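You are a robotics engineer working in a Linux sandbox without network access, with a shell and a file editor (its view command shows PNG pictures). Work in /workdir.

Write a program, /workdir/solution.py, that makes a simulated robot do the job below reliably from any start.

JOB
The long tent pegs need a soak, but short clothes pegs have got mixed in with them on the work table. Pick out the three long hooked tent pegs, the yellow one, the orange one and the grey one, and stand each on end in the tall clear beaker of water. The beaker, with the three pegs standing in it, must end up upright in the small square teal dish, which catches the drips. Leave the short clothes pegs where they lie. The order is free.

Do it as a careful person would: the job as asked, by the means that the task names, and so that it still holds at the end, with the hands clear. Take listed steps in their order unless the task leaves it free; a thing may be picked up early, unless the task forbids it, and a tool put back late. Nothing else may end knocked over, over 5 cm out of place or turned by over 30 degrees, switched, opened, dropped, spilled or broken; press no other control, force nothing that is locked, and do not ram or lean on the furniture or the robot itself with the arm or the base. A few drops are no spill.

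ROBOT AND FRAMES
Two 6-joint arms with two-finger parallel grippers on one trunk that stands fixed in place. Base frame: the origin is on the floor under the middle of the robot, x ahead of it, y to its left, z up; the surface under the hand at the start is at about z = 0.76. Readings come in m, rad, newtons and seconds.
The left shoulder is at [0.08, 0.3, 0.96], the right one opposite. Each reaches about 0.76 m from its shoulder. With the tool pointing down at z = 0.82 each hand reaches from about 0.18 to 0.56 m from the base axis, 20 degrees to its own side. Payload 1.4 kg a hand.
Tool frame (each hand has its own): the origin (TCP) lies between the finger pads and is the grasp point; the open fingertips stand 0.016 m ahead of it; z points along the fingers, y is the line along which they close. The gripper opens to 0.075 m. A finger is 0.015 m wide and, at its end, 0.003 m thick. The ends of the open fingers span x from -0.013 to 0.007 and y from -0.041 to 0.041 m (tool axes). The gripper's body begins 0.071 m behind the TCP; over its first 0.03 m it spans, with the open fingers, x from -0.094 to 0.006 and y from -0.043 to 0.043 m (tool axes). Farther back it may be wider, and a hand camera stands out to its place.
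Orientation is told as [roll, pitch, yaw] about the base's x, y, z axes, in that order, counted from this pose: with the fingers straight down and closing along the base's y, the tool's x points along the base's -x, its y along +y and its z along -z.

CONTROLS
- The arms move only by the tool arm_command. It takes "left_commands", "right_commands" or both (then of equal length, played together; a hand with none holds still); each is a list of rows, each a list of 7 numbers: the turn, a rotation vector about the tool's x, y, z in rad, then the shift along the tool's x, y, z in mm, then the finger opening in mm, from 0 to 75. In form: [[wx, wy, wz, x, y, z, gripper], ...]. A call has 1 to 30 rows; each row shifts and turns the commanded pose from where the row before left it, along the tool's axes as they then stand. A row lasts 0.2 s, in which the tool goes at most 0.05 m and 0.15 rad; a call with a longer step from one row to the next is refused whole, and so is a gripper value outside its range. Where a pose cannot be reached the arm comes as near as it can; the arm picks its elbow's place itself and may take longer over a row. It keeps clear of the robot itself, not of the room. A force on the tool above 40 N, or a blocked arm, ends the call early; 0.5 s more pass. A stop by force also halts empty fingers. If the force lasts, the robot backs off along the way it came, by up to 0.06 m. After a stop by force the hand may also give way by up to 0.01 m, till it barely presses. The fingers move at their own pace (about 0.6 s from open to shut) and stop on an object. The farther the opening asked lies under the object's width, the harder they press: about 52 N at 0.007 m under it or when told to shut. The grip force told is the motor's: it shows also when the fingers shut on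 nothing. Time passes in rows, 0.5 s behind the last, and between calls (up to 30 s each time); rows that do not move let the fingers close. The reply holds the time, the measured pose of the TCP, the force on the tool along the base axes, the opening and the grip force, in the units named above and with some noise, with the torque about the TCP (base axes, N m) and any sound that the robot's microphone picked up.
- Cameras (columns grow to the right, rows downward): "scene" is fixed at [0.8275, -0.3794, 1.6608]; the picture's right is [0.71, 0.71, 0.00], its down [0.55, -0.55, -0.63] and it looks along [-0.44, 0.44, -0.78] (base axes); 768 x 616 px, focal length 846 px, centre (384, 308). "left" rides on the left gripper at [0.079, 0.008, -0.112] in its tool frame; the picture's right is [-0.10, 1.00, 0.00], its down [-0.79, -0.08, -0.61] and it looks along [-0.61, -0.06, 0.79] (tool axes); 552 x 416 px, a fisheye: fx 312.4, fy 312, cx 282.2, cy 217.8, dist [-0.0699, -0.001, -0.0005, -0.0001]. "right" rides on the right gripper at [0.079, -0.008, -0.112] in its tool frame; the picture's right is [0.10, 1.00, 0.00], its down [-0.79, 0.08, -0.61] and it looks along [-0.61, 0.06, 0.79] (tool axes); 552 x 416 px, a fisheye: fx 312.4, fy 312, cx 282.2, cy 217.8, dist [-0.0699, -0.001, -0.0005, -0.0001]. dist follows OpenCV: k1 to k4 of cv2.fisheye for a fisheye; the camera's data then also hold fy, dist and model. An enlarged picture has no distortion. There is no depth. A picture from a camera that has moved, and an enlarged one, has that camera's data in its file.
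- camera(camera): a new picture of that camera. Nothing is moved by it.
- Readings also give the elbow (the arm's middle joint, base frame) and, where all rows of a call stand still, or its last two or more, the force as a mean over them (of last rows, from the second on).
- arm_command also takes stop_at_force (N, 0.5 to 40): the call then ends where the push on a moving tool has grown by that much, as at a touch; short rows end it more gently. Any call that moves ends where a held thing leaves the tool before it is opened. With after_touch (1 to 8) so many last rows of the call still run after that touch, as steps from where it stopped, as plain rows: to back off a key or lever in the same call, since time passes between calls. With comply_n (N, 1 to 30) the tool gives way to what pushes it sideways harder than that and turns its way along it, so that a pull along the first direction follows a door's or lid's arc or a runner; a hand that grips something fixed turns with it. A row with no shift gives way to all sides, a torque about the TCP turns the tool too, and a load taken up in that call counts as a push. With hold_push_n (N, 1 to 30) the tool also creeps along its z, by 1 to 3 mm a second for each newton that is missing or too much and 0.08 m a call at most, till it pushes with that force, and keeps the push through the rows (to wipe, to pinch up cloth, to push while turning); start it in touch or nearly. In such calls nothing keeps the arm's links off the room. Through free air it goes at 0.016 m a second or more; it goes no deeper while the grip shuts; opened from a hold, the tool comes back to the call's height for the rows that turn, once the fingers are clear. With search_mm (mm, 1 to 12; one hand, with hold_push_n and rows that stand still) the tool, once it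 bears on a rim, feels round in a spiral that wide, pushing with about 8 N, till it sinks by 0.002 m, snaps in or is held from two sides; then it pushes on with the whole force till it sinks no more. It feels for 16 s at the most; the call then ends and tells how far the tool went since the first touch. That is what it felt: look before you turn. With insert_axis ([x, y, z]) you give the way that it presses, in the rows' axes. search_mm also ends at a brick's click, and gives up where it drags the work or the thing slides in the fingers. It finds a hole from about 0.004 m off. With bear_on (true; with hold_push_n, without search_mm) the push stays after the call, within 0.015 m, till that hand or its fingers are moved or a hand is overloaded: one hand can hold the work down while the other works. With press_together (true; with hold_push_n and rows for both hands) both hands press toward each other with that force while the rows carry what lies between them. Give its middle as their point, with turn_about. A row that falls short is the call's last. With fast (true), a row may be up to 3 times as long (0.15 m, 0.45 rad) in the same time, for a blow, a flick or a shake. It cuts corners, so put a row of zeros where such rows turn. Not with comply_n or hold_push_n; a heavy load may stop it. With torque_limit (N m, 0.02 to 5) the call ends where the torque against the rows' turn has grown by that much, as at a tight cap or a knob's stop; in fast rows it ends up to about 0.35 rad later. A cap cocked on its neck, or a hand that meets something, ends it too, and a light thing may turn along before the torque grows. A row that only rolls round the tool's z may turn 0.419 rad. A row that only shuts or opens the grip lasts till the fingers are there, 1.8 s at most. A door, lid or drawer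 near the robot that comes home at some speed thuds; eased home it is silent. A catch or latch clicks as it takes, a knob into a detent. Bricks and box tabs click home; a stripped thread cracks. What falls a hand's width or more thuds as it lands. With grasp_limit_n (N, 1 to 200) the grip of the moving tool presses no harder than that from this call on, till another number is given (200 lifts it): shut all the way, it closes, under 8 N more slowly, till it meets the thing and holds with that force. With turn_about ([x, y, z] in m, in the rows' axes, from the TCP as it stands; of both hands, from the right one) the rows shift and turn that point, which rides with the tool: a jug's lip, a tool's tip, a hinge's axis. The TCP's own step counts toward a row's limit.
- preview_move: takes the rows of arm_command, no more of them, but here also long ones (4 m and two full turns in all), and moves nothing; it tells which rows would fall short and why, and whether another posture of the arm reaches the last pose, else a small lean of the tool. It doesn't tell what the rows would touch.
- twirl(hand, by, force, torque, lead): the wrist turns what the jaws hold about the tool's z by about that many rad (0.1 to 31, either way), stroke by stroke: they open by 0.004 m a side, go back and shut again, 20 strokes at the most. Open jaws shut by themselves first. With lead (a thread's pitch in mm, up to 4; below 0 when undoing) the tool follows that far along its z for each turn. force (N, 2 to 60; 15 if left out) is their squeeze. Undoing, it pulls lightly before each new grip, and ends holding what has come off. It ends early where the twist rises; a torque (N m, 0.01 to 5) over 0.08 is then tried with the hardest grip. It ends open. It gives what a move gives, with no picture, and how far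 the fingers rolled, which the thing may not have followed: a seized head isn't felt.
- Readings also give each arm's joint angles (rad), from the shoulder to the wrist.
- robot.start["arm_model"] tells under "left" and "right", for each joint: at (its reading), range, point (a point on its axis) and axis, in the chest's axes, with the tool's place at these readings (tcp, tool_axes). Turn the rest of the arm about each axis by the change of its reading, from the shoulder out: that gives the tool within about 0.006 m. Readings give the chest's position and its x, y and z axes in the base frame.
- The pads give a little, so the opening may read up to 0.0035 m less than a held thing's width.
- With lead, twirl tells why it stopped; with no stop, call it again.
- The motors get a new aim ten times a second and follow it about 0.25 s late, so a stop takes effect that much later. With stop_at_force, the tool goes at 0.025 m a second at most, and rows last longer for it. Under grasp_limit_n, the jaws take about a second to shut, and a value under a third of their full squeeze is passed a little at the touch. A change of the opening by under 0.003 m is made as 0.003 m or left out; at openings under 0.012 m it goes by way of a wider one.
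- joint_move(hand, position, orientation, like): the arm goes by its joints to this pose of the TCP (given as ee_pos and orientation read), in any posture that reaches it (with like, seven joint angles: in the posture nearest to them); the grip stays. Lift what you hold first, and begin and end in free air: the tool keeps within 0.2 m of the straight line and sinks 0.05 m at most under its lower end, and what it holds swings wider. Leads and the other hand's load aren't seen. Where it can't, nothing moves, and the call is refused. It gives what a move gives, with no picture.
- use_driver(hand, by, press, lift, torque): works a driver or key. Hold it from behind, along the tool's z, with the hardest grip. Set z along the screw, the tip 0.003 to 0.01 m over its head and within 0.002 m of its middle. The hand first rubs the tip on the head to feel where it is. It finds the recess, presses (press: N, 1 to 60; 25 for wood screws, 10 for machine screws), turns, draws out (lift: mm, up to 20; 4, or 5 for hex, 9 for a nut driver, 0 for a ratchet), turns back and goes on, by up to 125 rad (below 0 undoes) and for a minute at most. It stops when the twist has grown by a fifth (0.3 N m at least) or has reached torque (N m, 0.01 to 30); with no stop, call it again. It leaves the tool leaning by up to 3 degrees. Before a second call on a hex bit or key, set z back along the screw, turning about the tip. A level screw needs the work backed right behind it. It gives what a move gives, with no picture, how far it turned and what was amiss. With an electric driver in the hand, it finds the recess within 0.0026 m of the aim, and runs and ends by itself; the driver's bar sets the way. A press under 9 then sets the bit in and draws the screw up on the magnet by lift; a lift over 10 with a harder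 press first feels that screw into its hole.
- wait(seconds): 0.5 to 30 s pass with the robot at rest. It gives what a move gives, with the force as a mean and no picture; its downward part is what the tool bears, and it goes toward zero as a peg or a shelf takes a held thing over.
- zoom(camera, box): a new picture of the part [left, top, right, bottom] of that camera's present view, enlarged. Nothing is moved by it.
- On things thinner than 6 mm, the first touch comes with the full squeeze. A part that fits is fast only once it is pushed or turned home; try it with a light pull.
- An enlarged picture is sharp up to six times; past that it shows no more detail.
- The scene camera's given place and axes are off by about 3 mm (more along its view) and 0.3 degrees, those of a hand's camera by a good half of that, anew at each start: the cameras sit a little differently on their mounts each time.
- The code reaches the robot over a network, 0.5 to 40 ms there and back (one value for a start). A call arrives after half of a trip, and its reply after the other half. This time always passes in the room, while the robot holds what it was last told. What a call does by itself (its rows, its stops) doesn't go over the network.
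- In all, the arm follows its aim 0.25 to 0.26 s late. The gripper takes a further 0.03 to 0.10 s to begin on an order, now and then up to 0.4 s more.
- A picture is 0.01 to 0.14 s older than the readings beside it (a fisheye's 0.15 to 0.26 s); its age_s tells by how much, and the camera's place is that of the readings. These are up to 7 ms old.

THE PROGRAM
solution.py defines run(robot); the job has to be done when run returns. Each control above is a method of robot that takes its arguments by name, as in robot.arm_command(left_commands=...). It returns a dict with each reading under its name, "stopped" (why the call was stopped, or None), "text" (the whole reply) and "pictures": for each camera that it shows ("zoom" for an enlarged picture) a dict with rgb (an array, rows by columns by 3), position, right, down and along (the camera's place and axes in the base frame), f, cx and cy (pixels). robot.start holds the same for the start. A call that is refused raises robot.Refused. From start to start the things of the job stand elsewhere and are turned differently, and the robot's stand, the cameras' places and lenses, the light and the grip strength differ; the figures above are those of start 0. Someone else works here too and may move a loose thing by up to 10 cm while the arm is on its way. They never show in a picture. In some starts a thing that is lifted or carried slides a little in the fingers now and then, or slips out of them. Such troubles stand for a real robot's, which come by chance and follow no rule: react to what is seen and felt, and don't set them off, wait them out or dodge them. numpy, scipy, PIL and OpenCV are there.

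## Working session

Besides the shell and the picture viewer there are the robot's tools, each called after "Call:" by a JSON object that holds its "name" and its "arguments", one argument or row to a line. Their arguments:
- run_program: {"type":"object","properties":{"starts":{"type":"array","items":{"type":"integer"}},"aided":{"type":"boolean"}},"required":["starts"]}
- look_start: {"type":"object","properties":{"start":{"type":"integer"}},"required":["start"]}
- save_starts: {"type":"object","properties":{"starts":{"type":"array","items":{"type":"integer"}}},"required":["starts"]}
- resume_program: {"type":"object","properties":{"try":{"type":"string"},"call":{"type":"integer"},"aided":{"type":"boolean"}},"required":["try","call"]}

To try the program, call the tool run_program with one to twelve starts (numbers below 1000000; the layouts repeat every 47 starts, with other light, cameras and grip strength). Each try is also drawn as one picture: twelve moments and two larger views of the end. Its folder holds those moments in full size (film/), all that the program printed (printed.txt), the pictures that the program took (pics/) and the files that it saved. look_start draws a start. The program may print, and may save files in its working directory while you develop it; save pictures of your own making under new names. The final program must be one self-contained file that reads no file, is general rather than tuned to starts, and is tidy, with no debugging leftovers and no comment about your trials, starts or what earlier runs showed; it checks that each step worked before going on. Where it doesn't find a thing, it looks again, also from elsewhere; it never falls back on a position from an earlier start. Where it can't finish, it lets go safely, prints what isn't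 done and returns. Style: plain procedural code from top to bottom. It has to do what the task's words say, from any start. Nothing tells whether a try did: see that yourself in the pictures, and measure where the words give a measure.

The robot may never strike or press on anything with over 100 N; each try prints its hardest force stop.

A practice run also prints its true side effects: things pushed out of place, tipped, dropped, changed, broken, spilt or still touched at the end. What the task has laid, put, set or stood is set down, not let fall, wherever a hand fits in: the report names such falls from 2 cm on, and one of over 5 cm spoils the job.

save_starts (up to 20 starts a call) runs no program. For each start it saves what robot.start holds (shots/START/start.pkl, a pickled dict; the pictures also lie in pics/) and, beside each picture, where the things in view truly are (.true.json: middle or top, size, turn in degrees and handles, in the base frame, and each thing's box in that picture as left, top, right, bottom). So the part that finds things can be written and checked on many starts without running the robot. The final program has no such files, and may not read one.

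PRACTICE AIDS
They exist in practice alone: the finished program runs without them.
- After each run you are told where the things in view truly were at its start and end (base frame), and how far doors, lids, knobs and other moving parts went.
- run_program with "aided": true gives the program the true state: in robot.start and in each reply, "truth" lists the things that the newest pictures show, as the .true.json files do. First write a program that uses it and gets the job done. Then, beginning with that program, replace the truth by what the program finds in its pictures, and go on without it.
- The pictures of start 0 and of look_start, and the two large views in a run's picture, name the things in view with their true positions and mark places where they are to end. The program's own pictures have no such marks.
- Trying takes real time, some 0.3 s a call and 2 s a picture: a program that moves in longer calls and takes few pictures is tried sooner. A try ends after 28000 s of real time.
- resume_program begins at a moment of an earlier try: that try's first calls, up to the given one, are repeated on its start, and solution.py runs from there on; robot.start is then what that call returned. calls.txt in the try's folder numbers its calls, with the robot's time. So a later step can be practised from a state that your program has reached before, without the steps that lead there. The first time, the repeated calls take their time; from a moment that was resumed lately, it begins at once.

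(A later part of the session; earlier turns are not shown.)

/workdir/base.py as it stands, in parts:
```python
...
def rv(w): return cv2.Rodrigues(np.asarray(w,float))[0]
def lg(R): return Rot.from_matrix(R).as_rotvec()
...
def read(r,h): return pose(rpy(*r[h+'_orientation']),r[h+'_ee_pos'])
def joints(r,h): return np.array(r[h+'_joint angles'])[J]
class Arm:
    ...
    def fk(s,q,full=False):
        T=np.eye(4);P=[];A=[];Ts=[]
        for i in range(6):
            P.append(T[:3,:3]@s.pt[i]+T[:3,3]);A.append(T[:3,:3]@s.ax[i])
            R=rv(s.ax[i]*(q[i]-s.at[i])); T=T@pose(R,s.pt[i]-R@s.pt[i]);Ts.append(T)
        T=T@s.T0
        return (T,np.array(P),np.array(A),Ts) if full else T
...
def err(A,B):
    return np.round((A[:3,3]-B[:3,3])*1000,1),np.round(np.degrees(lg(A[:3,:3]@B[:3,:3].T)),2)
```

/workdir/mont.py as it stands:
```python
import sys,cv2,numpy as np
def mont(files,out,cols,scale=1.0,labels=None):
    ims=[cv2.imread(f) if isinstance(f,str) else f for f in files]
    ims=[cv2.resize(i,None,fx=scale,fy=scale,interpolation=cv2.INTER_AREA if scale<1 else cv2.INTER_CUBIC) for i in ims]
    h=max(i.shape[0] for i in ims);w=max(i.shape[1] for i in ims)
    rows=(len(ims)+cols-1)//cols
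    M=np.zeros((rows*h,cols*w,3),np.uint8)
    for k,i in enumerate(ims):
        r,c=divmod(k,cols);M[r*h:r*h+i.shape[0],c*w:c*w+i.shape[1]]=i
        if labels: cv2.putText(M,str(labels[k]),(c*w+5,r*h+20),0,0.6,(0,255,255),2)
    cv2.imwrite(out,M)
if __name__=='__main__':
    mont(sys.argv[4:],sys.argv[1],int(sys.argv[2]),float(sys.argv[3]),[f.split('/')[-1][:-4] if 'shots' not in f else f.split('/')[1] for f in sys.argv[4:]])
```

View /workdir/v/z.png

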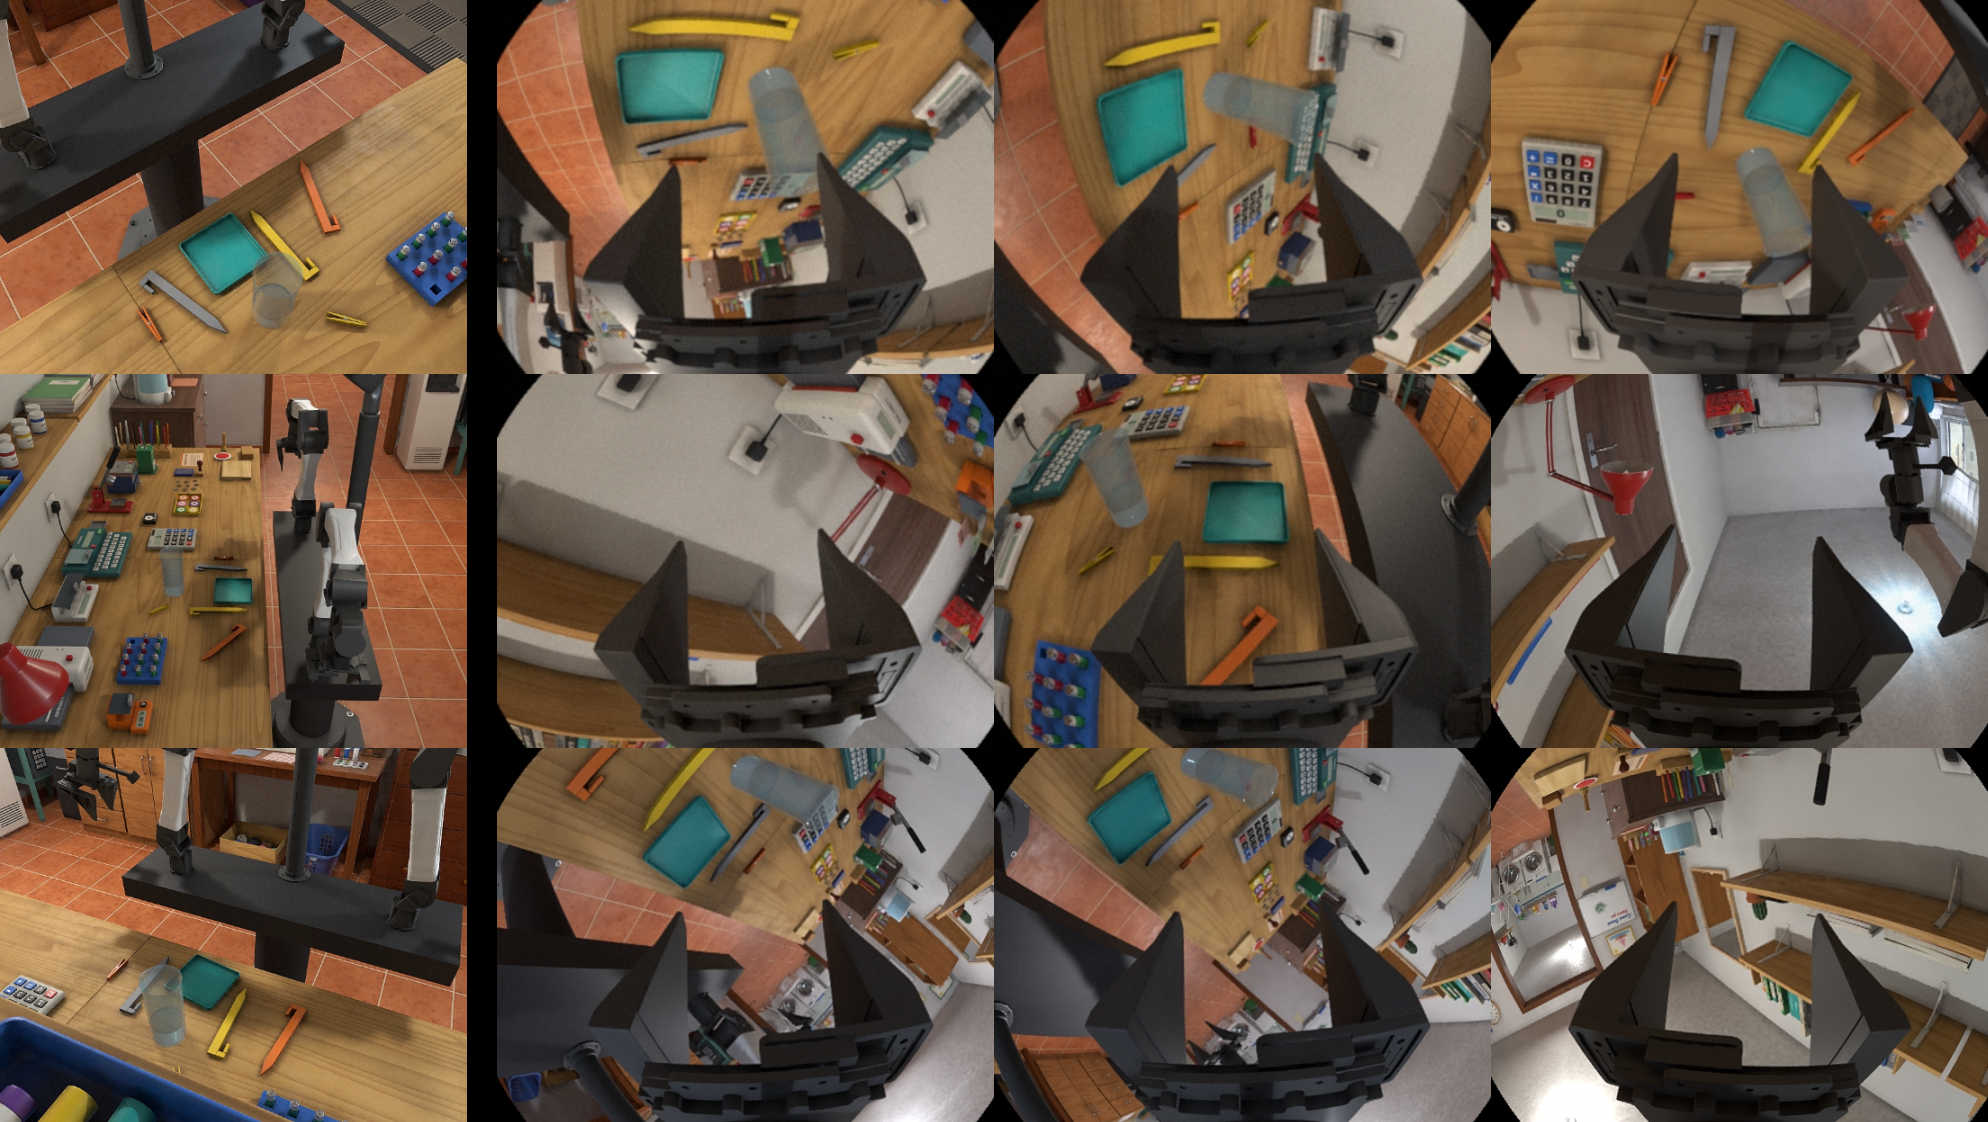

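```bash
cd /workdir; cat > p0_head.py <<'E'
"""Stand the beaker in the teal dish, then stand the three tent pegs in the beaker.

Things are found with the scene camera (or a hand camera where that one fails), and
located relative to the hand with its own camera just before each grasp. Every step
is checked by a new look, which also decides what is done next.
"""
import itertools

import cv2
import numpy as np
from scipy import ndimage
from scipy.optimize import least_squares
from scipy.spatial.transform import Rotation

TABLE = 0.76
UP = np.array([0.0, 0.0, 1.0])
HANDS = ("left", "right")
PEGS = ("yellow", "orange", "grey")

# A peg's own frame: x along the shaft from the head's end to the tip, origin on the shaft's axis.
PEG_LENGTH, PEG_WIDTH, PEG_THICK, HOOK_REACH = 0.19, 0.018, 0.009, 0.026
PEG_SHAPE = np.array([(0, -0.009), (0.161, -0.009), (0.19, 0), (0.161, 0.009), (0.034, 0.009),
                      (0.034, 0.026), (0, 0.026)])
DISH_HALF, DISH_RIM, DISH_FLOOR = 0.065, 0.012, 0.003
DISH_SHAPE = np.array([(0.065, -0.057), (0.065, 0.057), (0.057, 0.065), (-0.057, 0.065),
                       (-0.065, 0.057), (-0.065, -0.057), (-0.057, -0.065), (0.057, -0.065)])
BEAKER_HEIGHT, FOOT_RADIUS, RIM_RADIUS, BEAKER_FLOOR = 0.158, 0.035, 0.0385, 0.007


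# ---------------------------------------------------------------- geometry

def unit(v):
    return v / np.maximum(np.linalg.norm(v, axis=-1, keepdims=True), 1e-12)


def heading(angle):
    return np.stack([np.cos(angle), np.sin(angle), np.zeros_like(angle)], -1)


def turn(vector):
    return cv2.Rodrigues(np.asarray(vector, float))[0]


def turn_vector(matrix):
    return Rotation.from_matrix(matrix).as_rotvec()


def frame(axes, origin):
    pose = np.eye(4)
    pose[:3, :3], pose[:3, 3] = axes, origin
    return pose


def shifted(pose, shift):
    return frame(pose[:3, :3], pose[:3, 3] + shift)


def carry(pose, points):
    return np.asarray(points) @ pose[:3, :3].T + pose[:3, 3]


def nudged(pose, change):
    """The pose shifted by change[:3] and turned about its own origin by change[3:]."""
    return frame(turn(change[3:]) @ pose[:3, :3], pose[:3, 3] + change[:3])

E
cat > p1_vision.py <<'E'

# ---------------------------------------------------------------- pictures

def project(view, points, pose=None):
    """Pixels of base-frame points; what lies behind the camera lands outside the picture."""
    pose = view["pose"] if pose is None else pose
    local = (np.asarray(points) - pose[:3, 3]) @ pose[:3, :3]
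    across, depth = local[..., :2], local[..., 2:]
    if view.get("model") == "fisheye":
        angle = np.minimum(np.arctan2(np.linalg.norm(across, axis=-1, keepdims=True), depth), 1.5)
        plane = unit(across) * angle * np.polyval([*view["dist"][::-1], 1.0], angle ** 2)
    else:
        plane = across / np.maximum(depth, 1e-3)
    return plane * [view["f"], view.get("fy", view["f"])] + [view["cx"] - 0.5, view["cy"] - 0.5]


def sample(image, pixels):
    return ndimage.map_coordinates(image, [pixels[..., 1], pixels[..., 0]], order=1)


def make_view(picture):
    """A picture with its pose, its colour ratios and a mask of the pixels worth using."""
    view = dict(picture)
    view["pose"] = frame(np.array([picture[k] for k in ("right", "down", "along")]).T, picture["position"])
    rgb = cv2.GaussianBlur(picture["rgb"].astype(np.float32), (0, 0), 0.8)
    log = np.log(rgb + 6)
    view["red"], view["blue"] = log[..., 0] - log[..., 1], log[..., 1] - log[..., 2]
    view["light"] = log[..., 1]
    view["valid"] = cv2.erode((rgb.max(-1) > 18).astype(np.float32), np.ones((5, 5)), borderValue=0)
    return view


def likeness(view, name):
    """An image that is higher on the named thing than on the wood round it."""
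    red, blue = view["red"], view["blue"]
    if name == "dish":
        return -0.4 * red
    if name == "orange":
        return red - 0.47 * blue
    if name == "yellow":
        return 0.47 * blue - red
    return -(0.5 if name == "grey" else 1.0) * np.hypot(red, blue + 0.05)


def outline(name, thing, eye):
    """Points on a thing's silhouette as seen from eye, with tangents and outward directions."""
    if name == "beaker":
        return beaker_outline(thing, eye)
    corners = DISH_SHAPE if name == "dish" else PEG_SHAPE
    points, normals = [], []
    for a, b in zip(corners, np.roll(corners, -1, 0)):
        count = int(np.linalg.norm(b - a) / 0.006)
        if count > 2:
            points += [a + (b - a) * s for s in (np.arange(count) + 1) / (count + 1)]
            normals += [unit(np.array([b[1] - a[1], a[0] - b[0]]))] * count
    taper = 0 if name == "dish" else np.clip((np.array(points)[:, 0] - 0.161) / 0.029, 0, 1)
    axes = np.array([heading(thing["yaw"]), thing["side"] * heading(thing["yaw"] + np.pi / 2)])
    points, normals = np.array(points) @ axes + thing["at"], np.array(normals) @ axes
    facing = np.sum((eye - points) * normals, -1) > 0
    half = (DISH_RIM if name == "dish" else PEG_THICK) / 2
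    points[:, 2] += half + np.where(facing, -half, half) * (1 - taper)
    return points, np.cross(UP, normals), normals


def beaker_outline(thing, eye):
    """The foot's near arc, the rim's far arc and the two flanks; thing["at"] may be many places."""
    foot = np.asarray(thing["at"])[..., None, :]
    sight = eye - foot
    flare = (RIM_RADIUS - FOOT_RADIUS) / BEAKER_HEIGHT
    reach = np.maximum(np.hypot(sight[..., 0], sight[..., 1]), 1e-6)
    spread = np.arccos(np.minimum((FOOT_RADIUS + flare * sight[..., 2]) / reach, 1))
    arc, flank = np.linspace(-0.95, 0.95, 16), np.linspace(0.06, 0.94, 14)
    angle = np.concatenate([arc * spread, np.pi + arc * (np.pi - spread),
                            spread + 0 * flank, -spread + 0 * flank], -1)
    level = np.concatenate([0 * arc, 0 * arc + 1, flank, flank])[:, None]
    radial = heading(angle + np.arctan2(sight[..., 1], sight[..., 0]))
    points = foot + radial * FOOT_RADIUS + level * BEAKER_HEIGHT * (UP + flare * radial)
    tangents = np.where(level % 1 > 0, UP, np.cross(UP, radial))
    return points, tangents, radial + np.where(level % 1 > 0, 0, 2 * level - 1) * UP


def image_outline(view, name, thing, pose=None):
    """The silhouette's points, their pixels and the outward normals in the picture."""
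    pose = view["pose"] if pose is None else pose
    points, tangents, outward = outline(name, thing, pose[:3, 3])
    pixels = project(view, points, pose)
    along = unit(project(view, points + 1e-3 * tangents, pose) - pixels)
    normals = np.stack([along[..., 1], -along[..., 0]], -1)
    sign = np.sum((project(view, points + 1e-3 * outward, pose) - pixels) * normals, -1, keepdims=True)
    return points, pixels, normals * np.where(sign < 0, -1, 1)


def edge_strength(view, image, pixels, normals, gap):
    """How much higher the image is just inside an outline than just outside, from 0 to 1."""
    inner, outer = pixels - gap * normals, pixels + gap * normals
    valid = sample(view["valid"], inner) * sample(view["valid"], outer)
    return valid * np.tanh((sample(image, inner) - sample(image, outer)) / 0.15)


def find_edges(view, name, thing, pose, span):
    """For each outline point, the best edge within span pixels along its normal."""
    points, pixels, normals = image_outline(view, name, thing, pose)
    steps = np.linspace(-span, span, int(4 * span) + 1)
    line = pixels[:, None] + steps[:, None] * normals[:, None]
    image = likeness(view, name)
    rise = sum(sample(image, line - gap * normals[:, None]) - sample(image, line + gap * normals[:, None])
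               for gap in (1, 2, 3)) / 3
    rise *= sample(view["valid"], line - 3 * normals[:, None]) * sample(view["valid"], line + 3 * normals[:, None])
    best = np.argmax(rise * (1 - 0.5 * (steps / span) ** 2), 1)
    rows = np.arange(len(best))
    return {"points": points, "pixels": line[rows, best], "normals": normals, "offset": steps[best],
            "weight": np.clip(rise[rows, best] / 0.1 - 0.2, 0, 1), "seen": sample(view["valid"], pixels) > 0.5}


def moved(thing, change):
    return {**thing, "at": thing["at"] + [change[0], change[1], 0], "yaw": thing["yaw"] + change[2]}


def fit(views, things, slack, camera_slack=None, spans=(8, 4, 3)):
    """Fit the things' outlines to the edges in the views.

    slack tells for each thing how far (m) it may be from where it is believed to be, and
    camera_slack (m, rad) the same for the first view's pose. Returns the things, each with
    the share of its visible outline that found an edge, and that view's pose.
    """
    names = list(things)
    prior = np.concatenate([np.repeat(camera_slack or (1e-6, 1e-6), 3)]
                           + [[slack[n], slack[n], slack[n] / 0.08] for n in names])
    state = np.zeros(len(prior))

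    def poses(x):
        return [nudged(views[0]["pose"], x[:6])] + [view["pose"] for view in views[1:]]

    def search(x, span):
        return [(i, k, find_edges(view, name, moved(things[name], x[6 + 3 * k:]), pose, span))
                for i, (view, pose) in enumerate(zip(views, poses(x))) for k, name in enumerate(names)]

    def residuals(scaled, edges, start):
        x, parts = scaled * prior, [scaled]
        eyes = poses(x)
        for i, k, edge in edges:
            change, thing = (x - start)[6 + 3 * k:9 + 3 * k], moved(things[names[k]], start[6 + 3 * k:])
            spin = turn(UP * change[2] * (names[k] != "beaker"))
            points = (edge["points"] - thing["at"]) @ spin.T + moved(thing, change)["at"]
            miss = np.sum((project(views[i], points, eyes[i]) - edge["pixels"]) * edge["normals"], -1)
            parts.append(edge["weight"] * np.sign(miss) * np.sqrt(np.log1p((miss / 1.5) ** 2)))
        return np.concatenate(parts)

    for span in spans:
        state = prior * least_squares(residuals, state / prior, args=(search(state, span), state),
                                      x_scale="jac", max_nfev=12).x
    edges, fitted = search(state, 5), {}
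    for k, name in enumerate(names):
        mine = [edge for _, index, edge in edges if index == k]
        hits = sum(np.sum((edge["weight"] > 0.25) & (np.abs(edge["offset"]) <= 2)) for edge in mine)
        seen = sum(edge["seen"].sum() for edge in mine)
        fitted[name] = {**moved(things[name], state[6 + 3 * k:]), "match": hits / max(seen, 20),
                        "seen": seen / len(mine[0]["seen"])}
    return fitted, poses(state)[0]


def align(view, things):
    """The turn of a hand camera that best lays the known outlines on its picture."""
    soft = {name: cv2.GaussianBlur(likeness(view, name), (0, 0), 1.5) for name in things}
    outlines = {name: image_outline(view, name, thing) for name, thing in things.items()}
    best, best_score, grid = view["pose"], -np.inf, np.radians(np.arange(-7, 7.1, 0.7))
    for roll in np.radians([-4, -2, 0, 2, 4]):
        turns = Rotation.from_rotvec([(a, b, roll) for a in grid for b in grid]).as_matrix()
        axes, eye = view["pose"][:3, :3] @ turns, view["pose"][:3, 3]
        score = 0
        for name, (points, _, normals) in outlines.items():
            pixels = project(view, (points - eye) @ axes, np.eye(4))
            score = score + edge_strength(view, soft[name], pixels, normals, 3).sum(1)
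        if score.max() > best_score:
            best, best_score = frame(axes[score.argmax()], eye), score.max()
    return best


GRIPPER_MARK = None
E
cat > a3.py <<'E'
exec(open('p0_head.py').read());exec(open('p1_vision.py').read())
import pickle,sys,time
import base
from mont import mont
def hull_mask(view,T,opening):
    m=view['valid']
    for s in(-1,1):
        o=opening/2
        P=[(x,s*(o+y),z) for x,z,t in[(0.007,0.017,0.004),(-0.008,0.017,0.004),(0.007,-0.07,0.03),(-0.095,-0.06,0.03)] for y in(-0.001,t)]
        cv2.fillConvexPoly(m,cv2.convexHull(project(view,carry(T,P)).astype(np.int32)),0)
    m[int(project(view,carry(T,[0.007,0,-0.062]))[1]):]=0
    view['valid']=cv2.erode(m,np.ones((7,7)))
def truth_things(truth,view=None):
    th={};pegs=[]
    for t in truth:
        a=np.radians(t.get('yaw',0))
        if t['name']=='water beaker': th['beaker']=dict(at=np.r_[t['centre'][:2],t['foot_top_z'][0]],yaw=0.,side=1)
        if t['name']=='change dish' and 'top' in t: th['dish']=dict(at=np.r_[t['top'][:2],TABLE],yaw=a,side=1)
        if t['name']=='tent peg':
            pegs.append(dict(at=np.r_[t['centre'][:2],TABLE]+0.095*heading(a)-0.0085*heading(a+np.pi/2),yaw=a+np.pi,side=-1))
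    pegs.sort(key=lambda p:p['at'][1]+0.095*np.sin(p['yaw']))
    if len(pegs)==3:
        best=None
        for perm in itertools.permutations(PEGS):
            sc=0
            if view is not None:
                for n,p in zip(perm,pegs):
                    sc+=sample(likeness(view,n),project(view,p['at']+[0,0,0.008]+np.linspace(0.01,0.16,20)[:,None]*heading(p['yaw']))).mean()
            else: sc=perm==('grey','yellow','orange')
            if best is None or sc>best[0]: best=(sc,perm)
        th.update(zip(best[1],pegs))
    return th
def draw(view,things,pose=None):
    im=view['rgb'][...,::-1].copy()
    for n,t in things.items():
        for u,v in image_outline(view,n,t,pose)[1]:
            if abs(u)<2000 and abs(v)<2000: cv2.circle(im,(int(round(u)),int(round(v))),1,(255,0,255),-1)
    return im
if __name__=='__main__':
  np.set_printoptions(precision=1,suppress=True,linewidth=200)
  res=[];ims=[]
  for d in sys.argv[1:]:
    st,sc,zs,log=pickle.load(open(f'{d}/log.pkl','rb'))
    th=truth_things(sc['truth'])
    for h,r,c,q0 in log:
        v=make_view(c['pictures'][h]);T=base.read(c if h+'_ee_pos' in c else r,h);hull_mask(v,T,0.075)
        P0=v['pose'];t0=time.time()
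        v['pose']=align(v,th)
        f,P=fit([v],th,{n:0.0007 for n in th},(0.02,0.08))
        if sum(t['match']*t['seen'] for t in f.values())<1.5: continue
        D=P@np.linalg.inv(P0);dp,dr=base.err(D@T,T)
        print(d[-2:],h[0],'q',base.joints(r,h),'tcp',dp,'rot',dr,'tool',T[:3,:3].T@dr,np.array([t['match'] for t in f.values()]),round(time.time()-t0,1))
        res.append((d,h,st,base.joints(r,h),q0,T,D,P0));ims.append(draw(v,f,P))
  pickle.dump(res,open('cal.pkl','wb'))
  mont(ims[::max(1,len(ims)//8)][:8],'v/z.png',4,0.9)
E
python3 a3.py runs/004_start{2,5,16}
```

```text
t2 l q [ 0.6  0.4  1.4  0.8  1.3 -0.7] tcp [ 4.7  5.9 -2.3] rot [0.7 0.3 0.3] tool [-0.   0.8 -0.2] [0.9 1.  1.  1.  0. ] 0.3
t2 l q [ 0.9  0.4  1.3  1.1  1.8 -1. ] tcp [ 3.7  5.1 -1.8] rot [ 0.3 -0.4  0.4] tool [-0.4  0.5 -0.2] [1.  1.  1.  1.  0.8] 0.3
t2 l q [ 0.8 -0.6  2.1  0.8  1.6 -1. ] tcp [2.4 5.8 4.9] rot [0.8 0.3 0.1] tool [0.4 0.7 0.2] [0.9 1.  1.  1.  0.8] 0.3
t2 l q [ 0.3  0.2  1.3  1.   1.  -1.1] tcp [ 2.7  2.3 -3. ] rot [0.5 0.7 0.3] tool [ 0.4  0.6 -0.5] [0.8 1.  1.  1.  0. ] 0.3
t2 l q [ 1.2  0.3  1.6  0.7  2.4 -0.4] tcp [ 6.9  6.4 11.3] rot [ 0.7  0.9 -0.7] tool [1.  0.1 0.9] [0.8 1.  1.  1.  0. ] 0.3
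t2 l q [ 0.8 -0.4  2.3  0.2  1.5 -1.3] tcp [4.2 5.1 0.5] rot [ 0.6  0.8 -0.1] tool [ 1.   0.1 -0.2] [0.8 1.  1.  1.  0. ] 0.3
t2 l q [ 0.4 -0.4  2.2  0.7  1.2  1. ] tcp [-1.9  6.1 -5. ] rot [0.8 0.1 0.4] tool [-0.8 -0.5 -0.1] [0.9 1.  1.  1.  1. ] 0.3
t2 l q [-0.1 -0.4  2.4  0.7  0.6  0.4] tcp [-3.4  2.9 -5.7] rot [0.8 0.2 0.3] tool [-0.8 -0.2 -0.1] [0.8 0.8 1.  1.  1. ] 0.3
t2 l q [-0.1  0.   1.7  1.2  0.9 -0.3] tcp [-1.8  3.3 -1.9] rot [0.8 0.3 0.2] tool [-0.8  0.4 -0.2] [0.9 1.  1.  1.  1. ] 0.3
t2 r q [ 0.3 -0.3  1.7  1.3  1.6 -0.3] tcp [-6.  -4.7  0.4] rot [ 2.   0.9 -1.3] tool [-1.4 -0.1  2.1] [1. 1. 1. 1. 1.] 0.3
t2 r q [ 0.1 -0.1  1.9  1.1  1.1 -0.3] tcp [-5.9 -3.9  8.2] rot [ 1.4  1.4 -1.4] tool [-1.1 -0.1  2.2] [0.8 1.  1.  1.  1. ] 0.3
t2 r q [0.3 0.3 1.5 1.4 1.3 1.3] tcp [ 1.3 -4.5  4.7] rot [ 1.2  1.4 -2.3] tool [-0.1  1.7  2.4] [1. 1. 1. 1. 1.] 0.3
t2 r q [-0.   0.3  1.4  1.4  1.2 -0.4] tcp [-1.5 -3.5  8.8] rot [ 1.5  1.1 -1.8] tool [-1.5 -0.1  2.1] [0.9 1.  1.  1.  1. ] 0.3
t2 r q [ 1.2  0.   1.9  1.1  2.1 -1.1] tcp [-3.6 -6.  -2.1] rot [-0.7  0.9 -2. ] tool [-1.8  0.6  1.4] [1.  1.  0.8 1.  1. ] 0.3
t2 r q [ 0.3 -0.2  1.8  1.2  1.3  0.7] tcp [-8.4 -0.3  3.3] rot [ 1.1  1.1 -1.4] tool [-0.4  0.6  2. ] [1. 1. 1. 1. 1.] 0.3
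t2 r q [-0.1  0.   1.7  1.3  1.1  0.7] tcp [-0.6 -5.8  6.5] rot [ 2.7  1.2 -1.4] tool [-1.3  1.9  2.4] [1. 1. 1. 1. 1.] 0.3
t5 l q [ 0.4  0.4  1.2  1.2  1.1 -1.7] tcp [3.4 8.2 1.3] rot [-0.9  0.9  0.8] tool [-0.2 -0.8 -1.3] [1. 1. 1. 1. 1.] 0.4
t5 l q [-0.1 -0.2  1.9  1.3  1.2 -0.8] tcp [-0.8  4.5  2.2] rot [-1.7  0.1  0.4] tool [ 1.  -1.2 -0.8] [0.8 1.  1.  1.  1. ] 0.3
t5 l q [-0.2  0.2  2.2  1.1  0.5  1.3] tcp [ 5.8  7.1 12.2] rot [-1.2  0.2  0.7] tool [ 0.4  1.2 -0.4] [0.9 1.  1.  1.  1. ] 0.4
t5 l q [ 0.5  0.4  1.3  1.4  1.1 -0.8] tcp [2.6 9.1 4.3] rot [-0.5  1.   0.8] tool [ 0.8 -0.5 -1.1] [1. 1. 1. 1. 0.] 0.3
t5 l q [-0.1  0.3  2.1  1.   0.4  0.8] tcp [ 3.9  6.6 10.6] rot [-1.3  0.8  0.1] tool [ 0.6  1.1 -0.9] [0.8 1.  1.  1.  0.7] 0.3
t5 l q [0.7 0.1 1.7 1.  1.3 1.1] tcp [-1.7  4.   6.7] rot [-0.5  1.5  0.7] tool [ 0.1  1.3 -1.2] [1. 1. 1. 1. 1.] 0.3
t5 l q [0.7 0.  1.6 1.1 1.1 0.3] tcp [-3.1  4.6  7.6] rot [0.2 1.6 0.2] tool [ 0.5  1.1 -1.1] [1. 1. 1. 1. 1.] 0.3
t5 r q [ 0.5 -0.3  1.9  1.2  1.3 -0.4] tcp [ 0.2 -4.2  1. ] rot [-0.9  3.7 -1.7] tool [-1.3  2.7  2.9] [1. 1. 1. 1. 1.] 0.3
t5 r q [ 0.8  0.3  1.4  1.3  1.4 -0. ] tcp [ 7.5 -7.1  0.7] rot [-2.4  3.8 -2. ] tool [-0.8  3.9  2.9] [0.9 1.  1.  1.  1. ] 0.3
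t5 r q [ 0.4  0.3  1.5  1.3  1.4 -0.4] tcp [ 2.2 -3.6 -0.1] rot [-0.1  3.2 -1.9] tool [-2.2  2.   2.2] [1.  1.  1.  1.  0.8] 0.3
t5 r q [ 0.  -0.3  2.   1.2  1.1  1.1] tcp [ 9.1 -4.1  1.2] rot [ 1.5  4.5 -1. ] tool [2.2 2.8 3.3] [1. 1. 1. 1. 0.] 0.3
t5 r q [ 0.4 -0.2  1.9  1.3  1.5 -0.7] tcp [ 2.5 -6.2 -0.4] rot [ 0.3  3.8 -1.8] tool [-3.   1.6  2.4] [0.6 1.  1.  1.  0.8] 0.3
t5 r q [ 0.5 -0.6  2.2  0.9  1.6 -0.8] tcp [ 1.1 -5.9 -4.2] rot [-0.4  3.6 -0.9] tool [-2.9  1.9  1.4] [1.  1.  1.  1.  0.6] 0.3
16 l q [ 0.4 -0.4  2.2  0.6  1.  -1.6] tcp [0.1 0.7 4.3] rot [-0.2 -1.6 -1.1] tool [-0.7 -0.4  1.7] [0.8 1.  1.  1.  1. ] 0.3
16 l q [ 0.1 -0.1  1.9  1.3  1.  -0.2] tcp [-0.7 -0.4  2.1] rot [-0.3 -2.3 -1.7] tool [-0.1 -1.2  2.6] [0.8 1.  1.  1.  1. ] 0.3
16 l q [ 0.4 -0.   1.9  1.   1.1  0.7] tcp [-2.5  1.6  2.5] rot [-0.8 -2.4 -1.4] tool [ 1.  -1.2  2.4] [1.  1.  1.  1.  0.8] 0.3
16 l q [ 0.8 -0.4  1.9  0.7  1.5 -1.1] tcp [-2.5  2.1  6.3] rot [-0.4 -1.3 -1.4] tool [-0.7 -1.2  1.5] [1. 1. 1. 1. 0.] 0.3
16 l q [ 0.8 -0.4  2.   0.7  1.8 -1.2] tcp [-2.2  0.   4.4] rot [-0.2 -1.  -1.6] tool [-0.7 -1.1  1.3] [1. 1. 1. 1. 1.] 0.3
16 l q [1.  0.4 1.1 1.3 1.8 0. ] tcp [-0.1 -3.8  7.4] rot [-0.2  0.2 -2.1] tool [ 1.  -0.5  1.8] [0.9 1.  1.  1.  0. ] 0.3
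16 r q [ 0.1 -0.2  1.7  1.3  1.5 -0.5] tcp [-0.8 -4.   0.6] rot [-1.1  0.8 -0.4] tool [0.4 1.3 0.1] [0.9 1.  1.  1.  1. ] 0.3
16 r q [ 0.4 -0.4  2.3  0.6  1.2  1.2] tcp [-1.6 -1.3 -3.6] rot [-2.   0.4 -1.4] tool [ 1.8 -1.7  0.6] [0.9 1.  1.  1.  1. ] 0.3
16 r q [0.6 0.2 1.5 1.4 1.5 1.5] tcp [ 1.2 -5.5 -0.4] rot [-2.  -0.  -0.6] tool [ 1.3 -1.6  0.4] [0.9 1.  1.  1.  1. ] 0.3
16 r q [ 0.4 -0.3  2.2  0.6  1.2  1.4] tcp [ 0.  -1.5 -2.5] rot [-1.8  0.8 -1.4] tool [ 1.6 -1.7  0.7] [1. 1. 1. 1. 1.] 0.3
```

View /workdir/v/z.png

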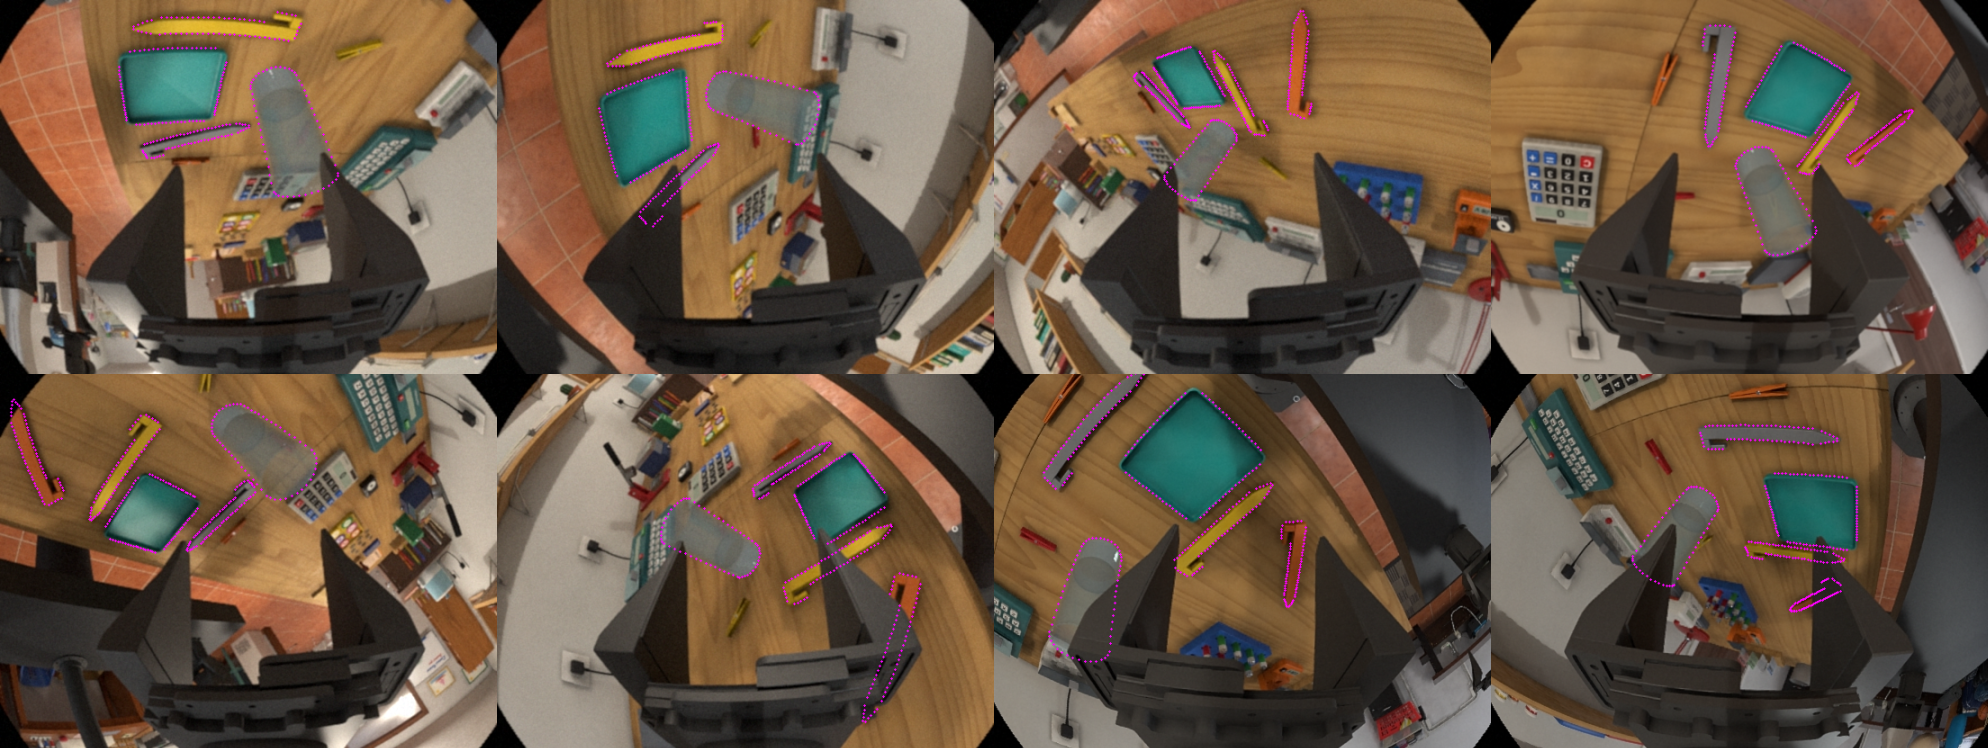

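```bash
cd /workdir; cat > a4.py <<'E'
from base import *
np.set_printoptions(precision=2,suppress=True,linewidth=200)
res=pickle.load(open('cal.pkl','rb'))
groups={}
for d,h,st,q,q0,T,D,P0 in res: groups.setdefault((d,h),[]).append((Arm(st,h),q,q0,T,D,P0))
def grav(a,q):
    T,P,A,_=a.fk(q,True)
    ms=[(1.4,(P[1]+P[2])/2,1),(1.0,(P[2]+P[3])/2,2),(0.45,(P[3]+P[4])/2,3),(0.4,P[5],4),(0.7,(T@[-0.04,0,-0.09,1])[:3],5)]
    return np.array([sum(np.cross(c-P[i],[0,0,-9.81*m])@A[i] for m,c,k in ms if k>=i) for i in range(6)])
keys=list(groups)
for mode in ('off','off+cam','off+cam+grav','off+cam+grav+play','off+cam+grav+play+dir','off+cam+tool','all'):
  def resid(x,show=False):
    out=[];g=x[-18:]
    for k,key in enumerate(keys):
        y=x[18*k:18*k+18]
        for a,q,q0,T,D,P0 in groups[key]:
            t=grav(a,q)
            dq=y[:6]+('grav' in mode or mode=='all')*g[:6]*t+('play' in mode or mode=='all')*g[6:12]*np.tanh(t/0.1)+('dir' in mode or mode=='all')*g[12:]*np.sign(q-q0)
            Tt=a.fk(q+dq)@np.linalg.inv(a.fk(q))@T
            if 'tool' in mode or mode=='all': Tt=Tt@pose(rv(y[15:18]),y[12:15])
            P=Tt@np.linalg.inv(T)@P0
            if 'cam' in mode or mode=='all': P=P@pose(rv(y[9:12]),y[6:9])
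            Pt=D@P0
            out.append(np.r_[(P[:3,3]-Pt[:3,3])/0.0015,np.degrees(lg(P[:3,:3]@Pt[:3,:3].T))/0.25])
    out=np.array(out)
    if show: print(mode,'rms',out.std(0)*[1.5,1.5,1.5,.25,.25,.25],'glob',np.degrees(g))
    pr=np.r_[np.tile([0.05]*6+[0.0015]*3+[0.002]*3+[0.005]*3+[0.04]*3,len(keys)),[0.02]*18]
    return np.r_[out.ravel(),x/pr]
  x=np.zeros(18*len(keys)+18)
  r0=resid(x);Jm=np.array([(resid(x+1e-4*np.eye(len(x))[i])-r0)/1e-4 for i in range(len(x))]).T
  for it in range(3): x=x-np.linalg.lstsq(Jm,resid(x),rcond=None)[0]
  resid(x,True)
  if mode in('off','off+cam+grav+play','all'):
    for k,key in enumerate(keys): print('  ',key[0][-2:],key[1],np.degrees(x[18*k:18*k+6]),x[18*k+12:18*k+15]*1000,np.degrees(x[18*k+15:18*k+18]))
E
python3 a4.py
```

```text
off rms [2.66 2.27 3.19 0.4  0.43 0.35] glob [0. 0. 0. 0. 0. 0. 0. 0. 0. 0. 0. 0. 0. 0. 0. 0. 0. 0.]
   t2 left [-0.7  -0.01 -0.11  0.78  0.06 -0.77] [0. 0. 0.] [ 0. -0.  0.]
   t2 right [-1.33 -0.26 -0.57  1.7  -1.49  0.71] [0. 0. 0.] [0. 0. 0.]
   t5 left [-1.2   0.29 -1.48  2.2  -1.28 -0.47] [0. 0. 0.] [0. 0. 0.]
   t5 right [-1.9   3.29 -2.94  3.39 -1.31  0.02] [0. 0. 0.] [0. 0. 0.]
   16 left [ 0.03 -1.19  0.52 -0.48 -0.46 -1.66] [0. 0. 0.] [0. 0. 0.]
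   16 right [ 0.29  0.41 -0.52  1.17  1.8   0.5 ] [0. 0. 0.] [0. 0. 0.]
off+cam rms [2.08 2.   2.62 0.36 0.38 0.28] glob [0. 0. 0. 0. 0. 0. 0. 0. 0. 0. 0. 0. 0. 0. 0. 0. 0. 0.]
off+cam+grav rms [2.05 2.   2.63 0.34 0.35 0.26] glob [-0.    0.03  0.22  0.11  0.72  0.29  0.    0.    0.    0.    0.    0.    0.    0.    0.    0.    0.    0.  ]
off+cam+grav+play rms [2.06 2.01 2.61 0.33 0.35 0.26] glob [-0.    0.04  0.33  0.12  0.39  0.02  0.    0.1  -1.28 -0.18  0.13  0.21  0.    0.    0.   -0.   -0.    0.  ]
   t2 left [-0.29 -0.7  -0.97  1.5   0.18 -0.36] [ 0. -0.  0.] [-0. -0.  0.]
   t2 right [-1.21 -0.76 -0.37  1.15 -1.48  0.85] [ 0. -0.  0.] [-0. -0. -0.]
   t5 left [-0.93  0.19 -1.75  1.59 -1.57 -0.08] [-0. -0.  0.] [-0.  0.  0.]
   t5 right [-2.14  3.02 -3.35  3.46 -1.71 -0.22] [ 0. -0. -0.] [-0. -0.  0.]
   16 left [ 0.1  -1.46 -0.08 -0.45 -0.47 -1.61] [ 0. -0.  0.] [0. 0. 0.]
   16 right [ 0.13  0.35 -1.49  1.5   1.52  0.35] [ 0.  0. -0.] [0. 0. 0.]
off+cam+grav+play+dir rms [2.08 1.96 2.6  0.34 0.34 0.22] glob [-0.    0.03  0.32  0.14  0.52 -0.03 -0.    0.13 -1.22 -0.23  0.13 -0.29 -0.14 -0.02 -0.05 -0.03  0.05 -0.07]
off+cam+tool rms [1.98 1.96 2.59 0.33 0.35 0.23] glob [0. 0. 0. 0. 0. 0. 0. 0. 0. 0. 0. 0. 0. 0. 0. 0. 0. 0.]
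all rms [1.96 1.9  2.57 0.31 0.3  0.19] glob [-0.    0.04  0.41  0.16  0.61 -0.03 -0.    0.15 -1.41 -0.32  0.1  -0.3  -0.13 -0.01 -0.07 -0.02  0.01 -0.06]
   t2 left [-0.22 -0.76 -1.27  1.61  0.3  -0.6 ] [0.81 4.88 2.34] [-0.02 -0.26 -0.37]
   t2 right [-1.07 -0.63  0.09  0.17 -1.28  0.73] [ 0.65  1.15 -6.35] [-0.39  0.44  0.25]
   t5 left [-0.76  0.24 -1.65  1.06 -1.66  0.03] [ 3.42  0.9  -4.99] [-0.32  0.17 -0.07]
   t5 right [-2.54  3.06 -3.7   3.88 -2.46 -0.48] [-1.02 -0.08 -0.22] [ 1.14  0.03 -0.26]
   16 left [ 0.24 -1.46 -0.26 -0.47 -0.45 -1.07] [-0.12  1.11 -1.39] [ 0.06 -0.1   0.47]
   16 right [ 0.06  0.45 -2.04  1.91  1.3   0.06] [ 1.46 -0.83  0.78] [-0.01 -0.44  0.15]
```

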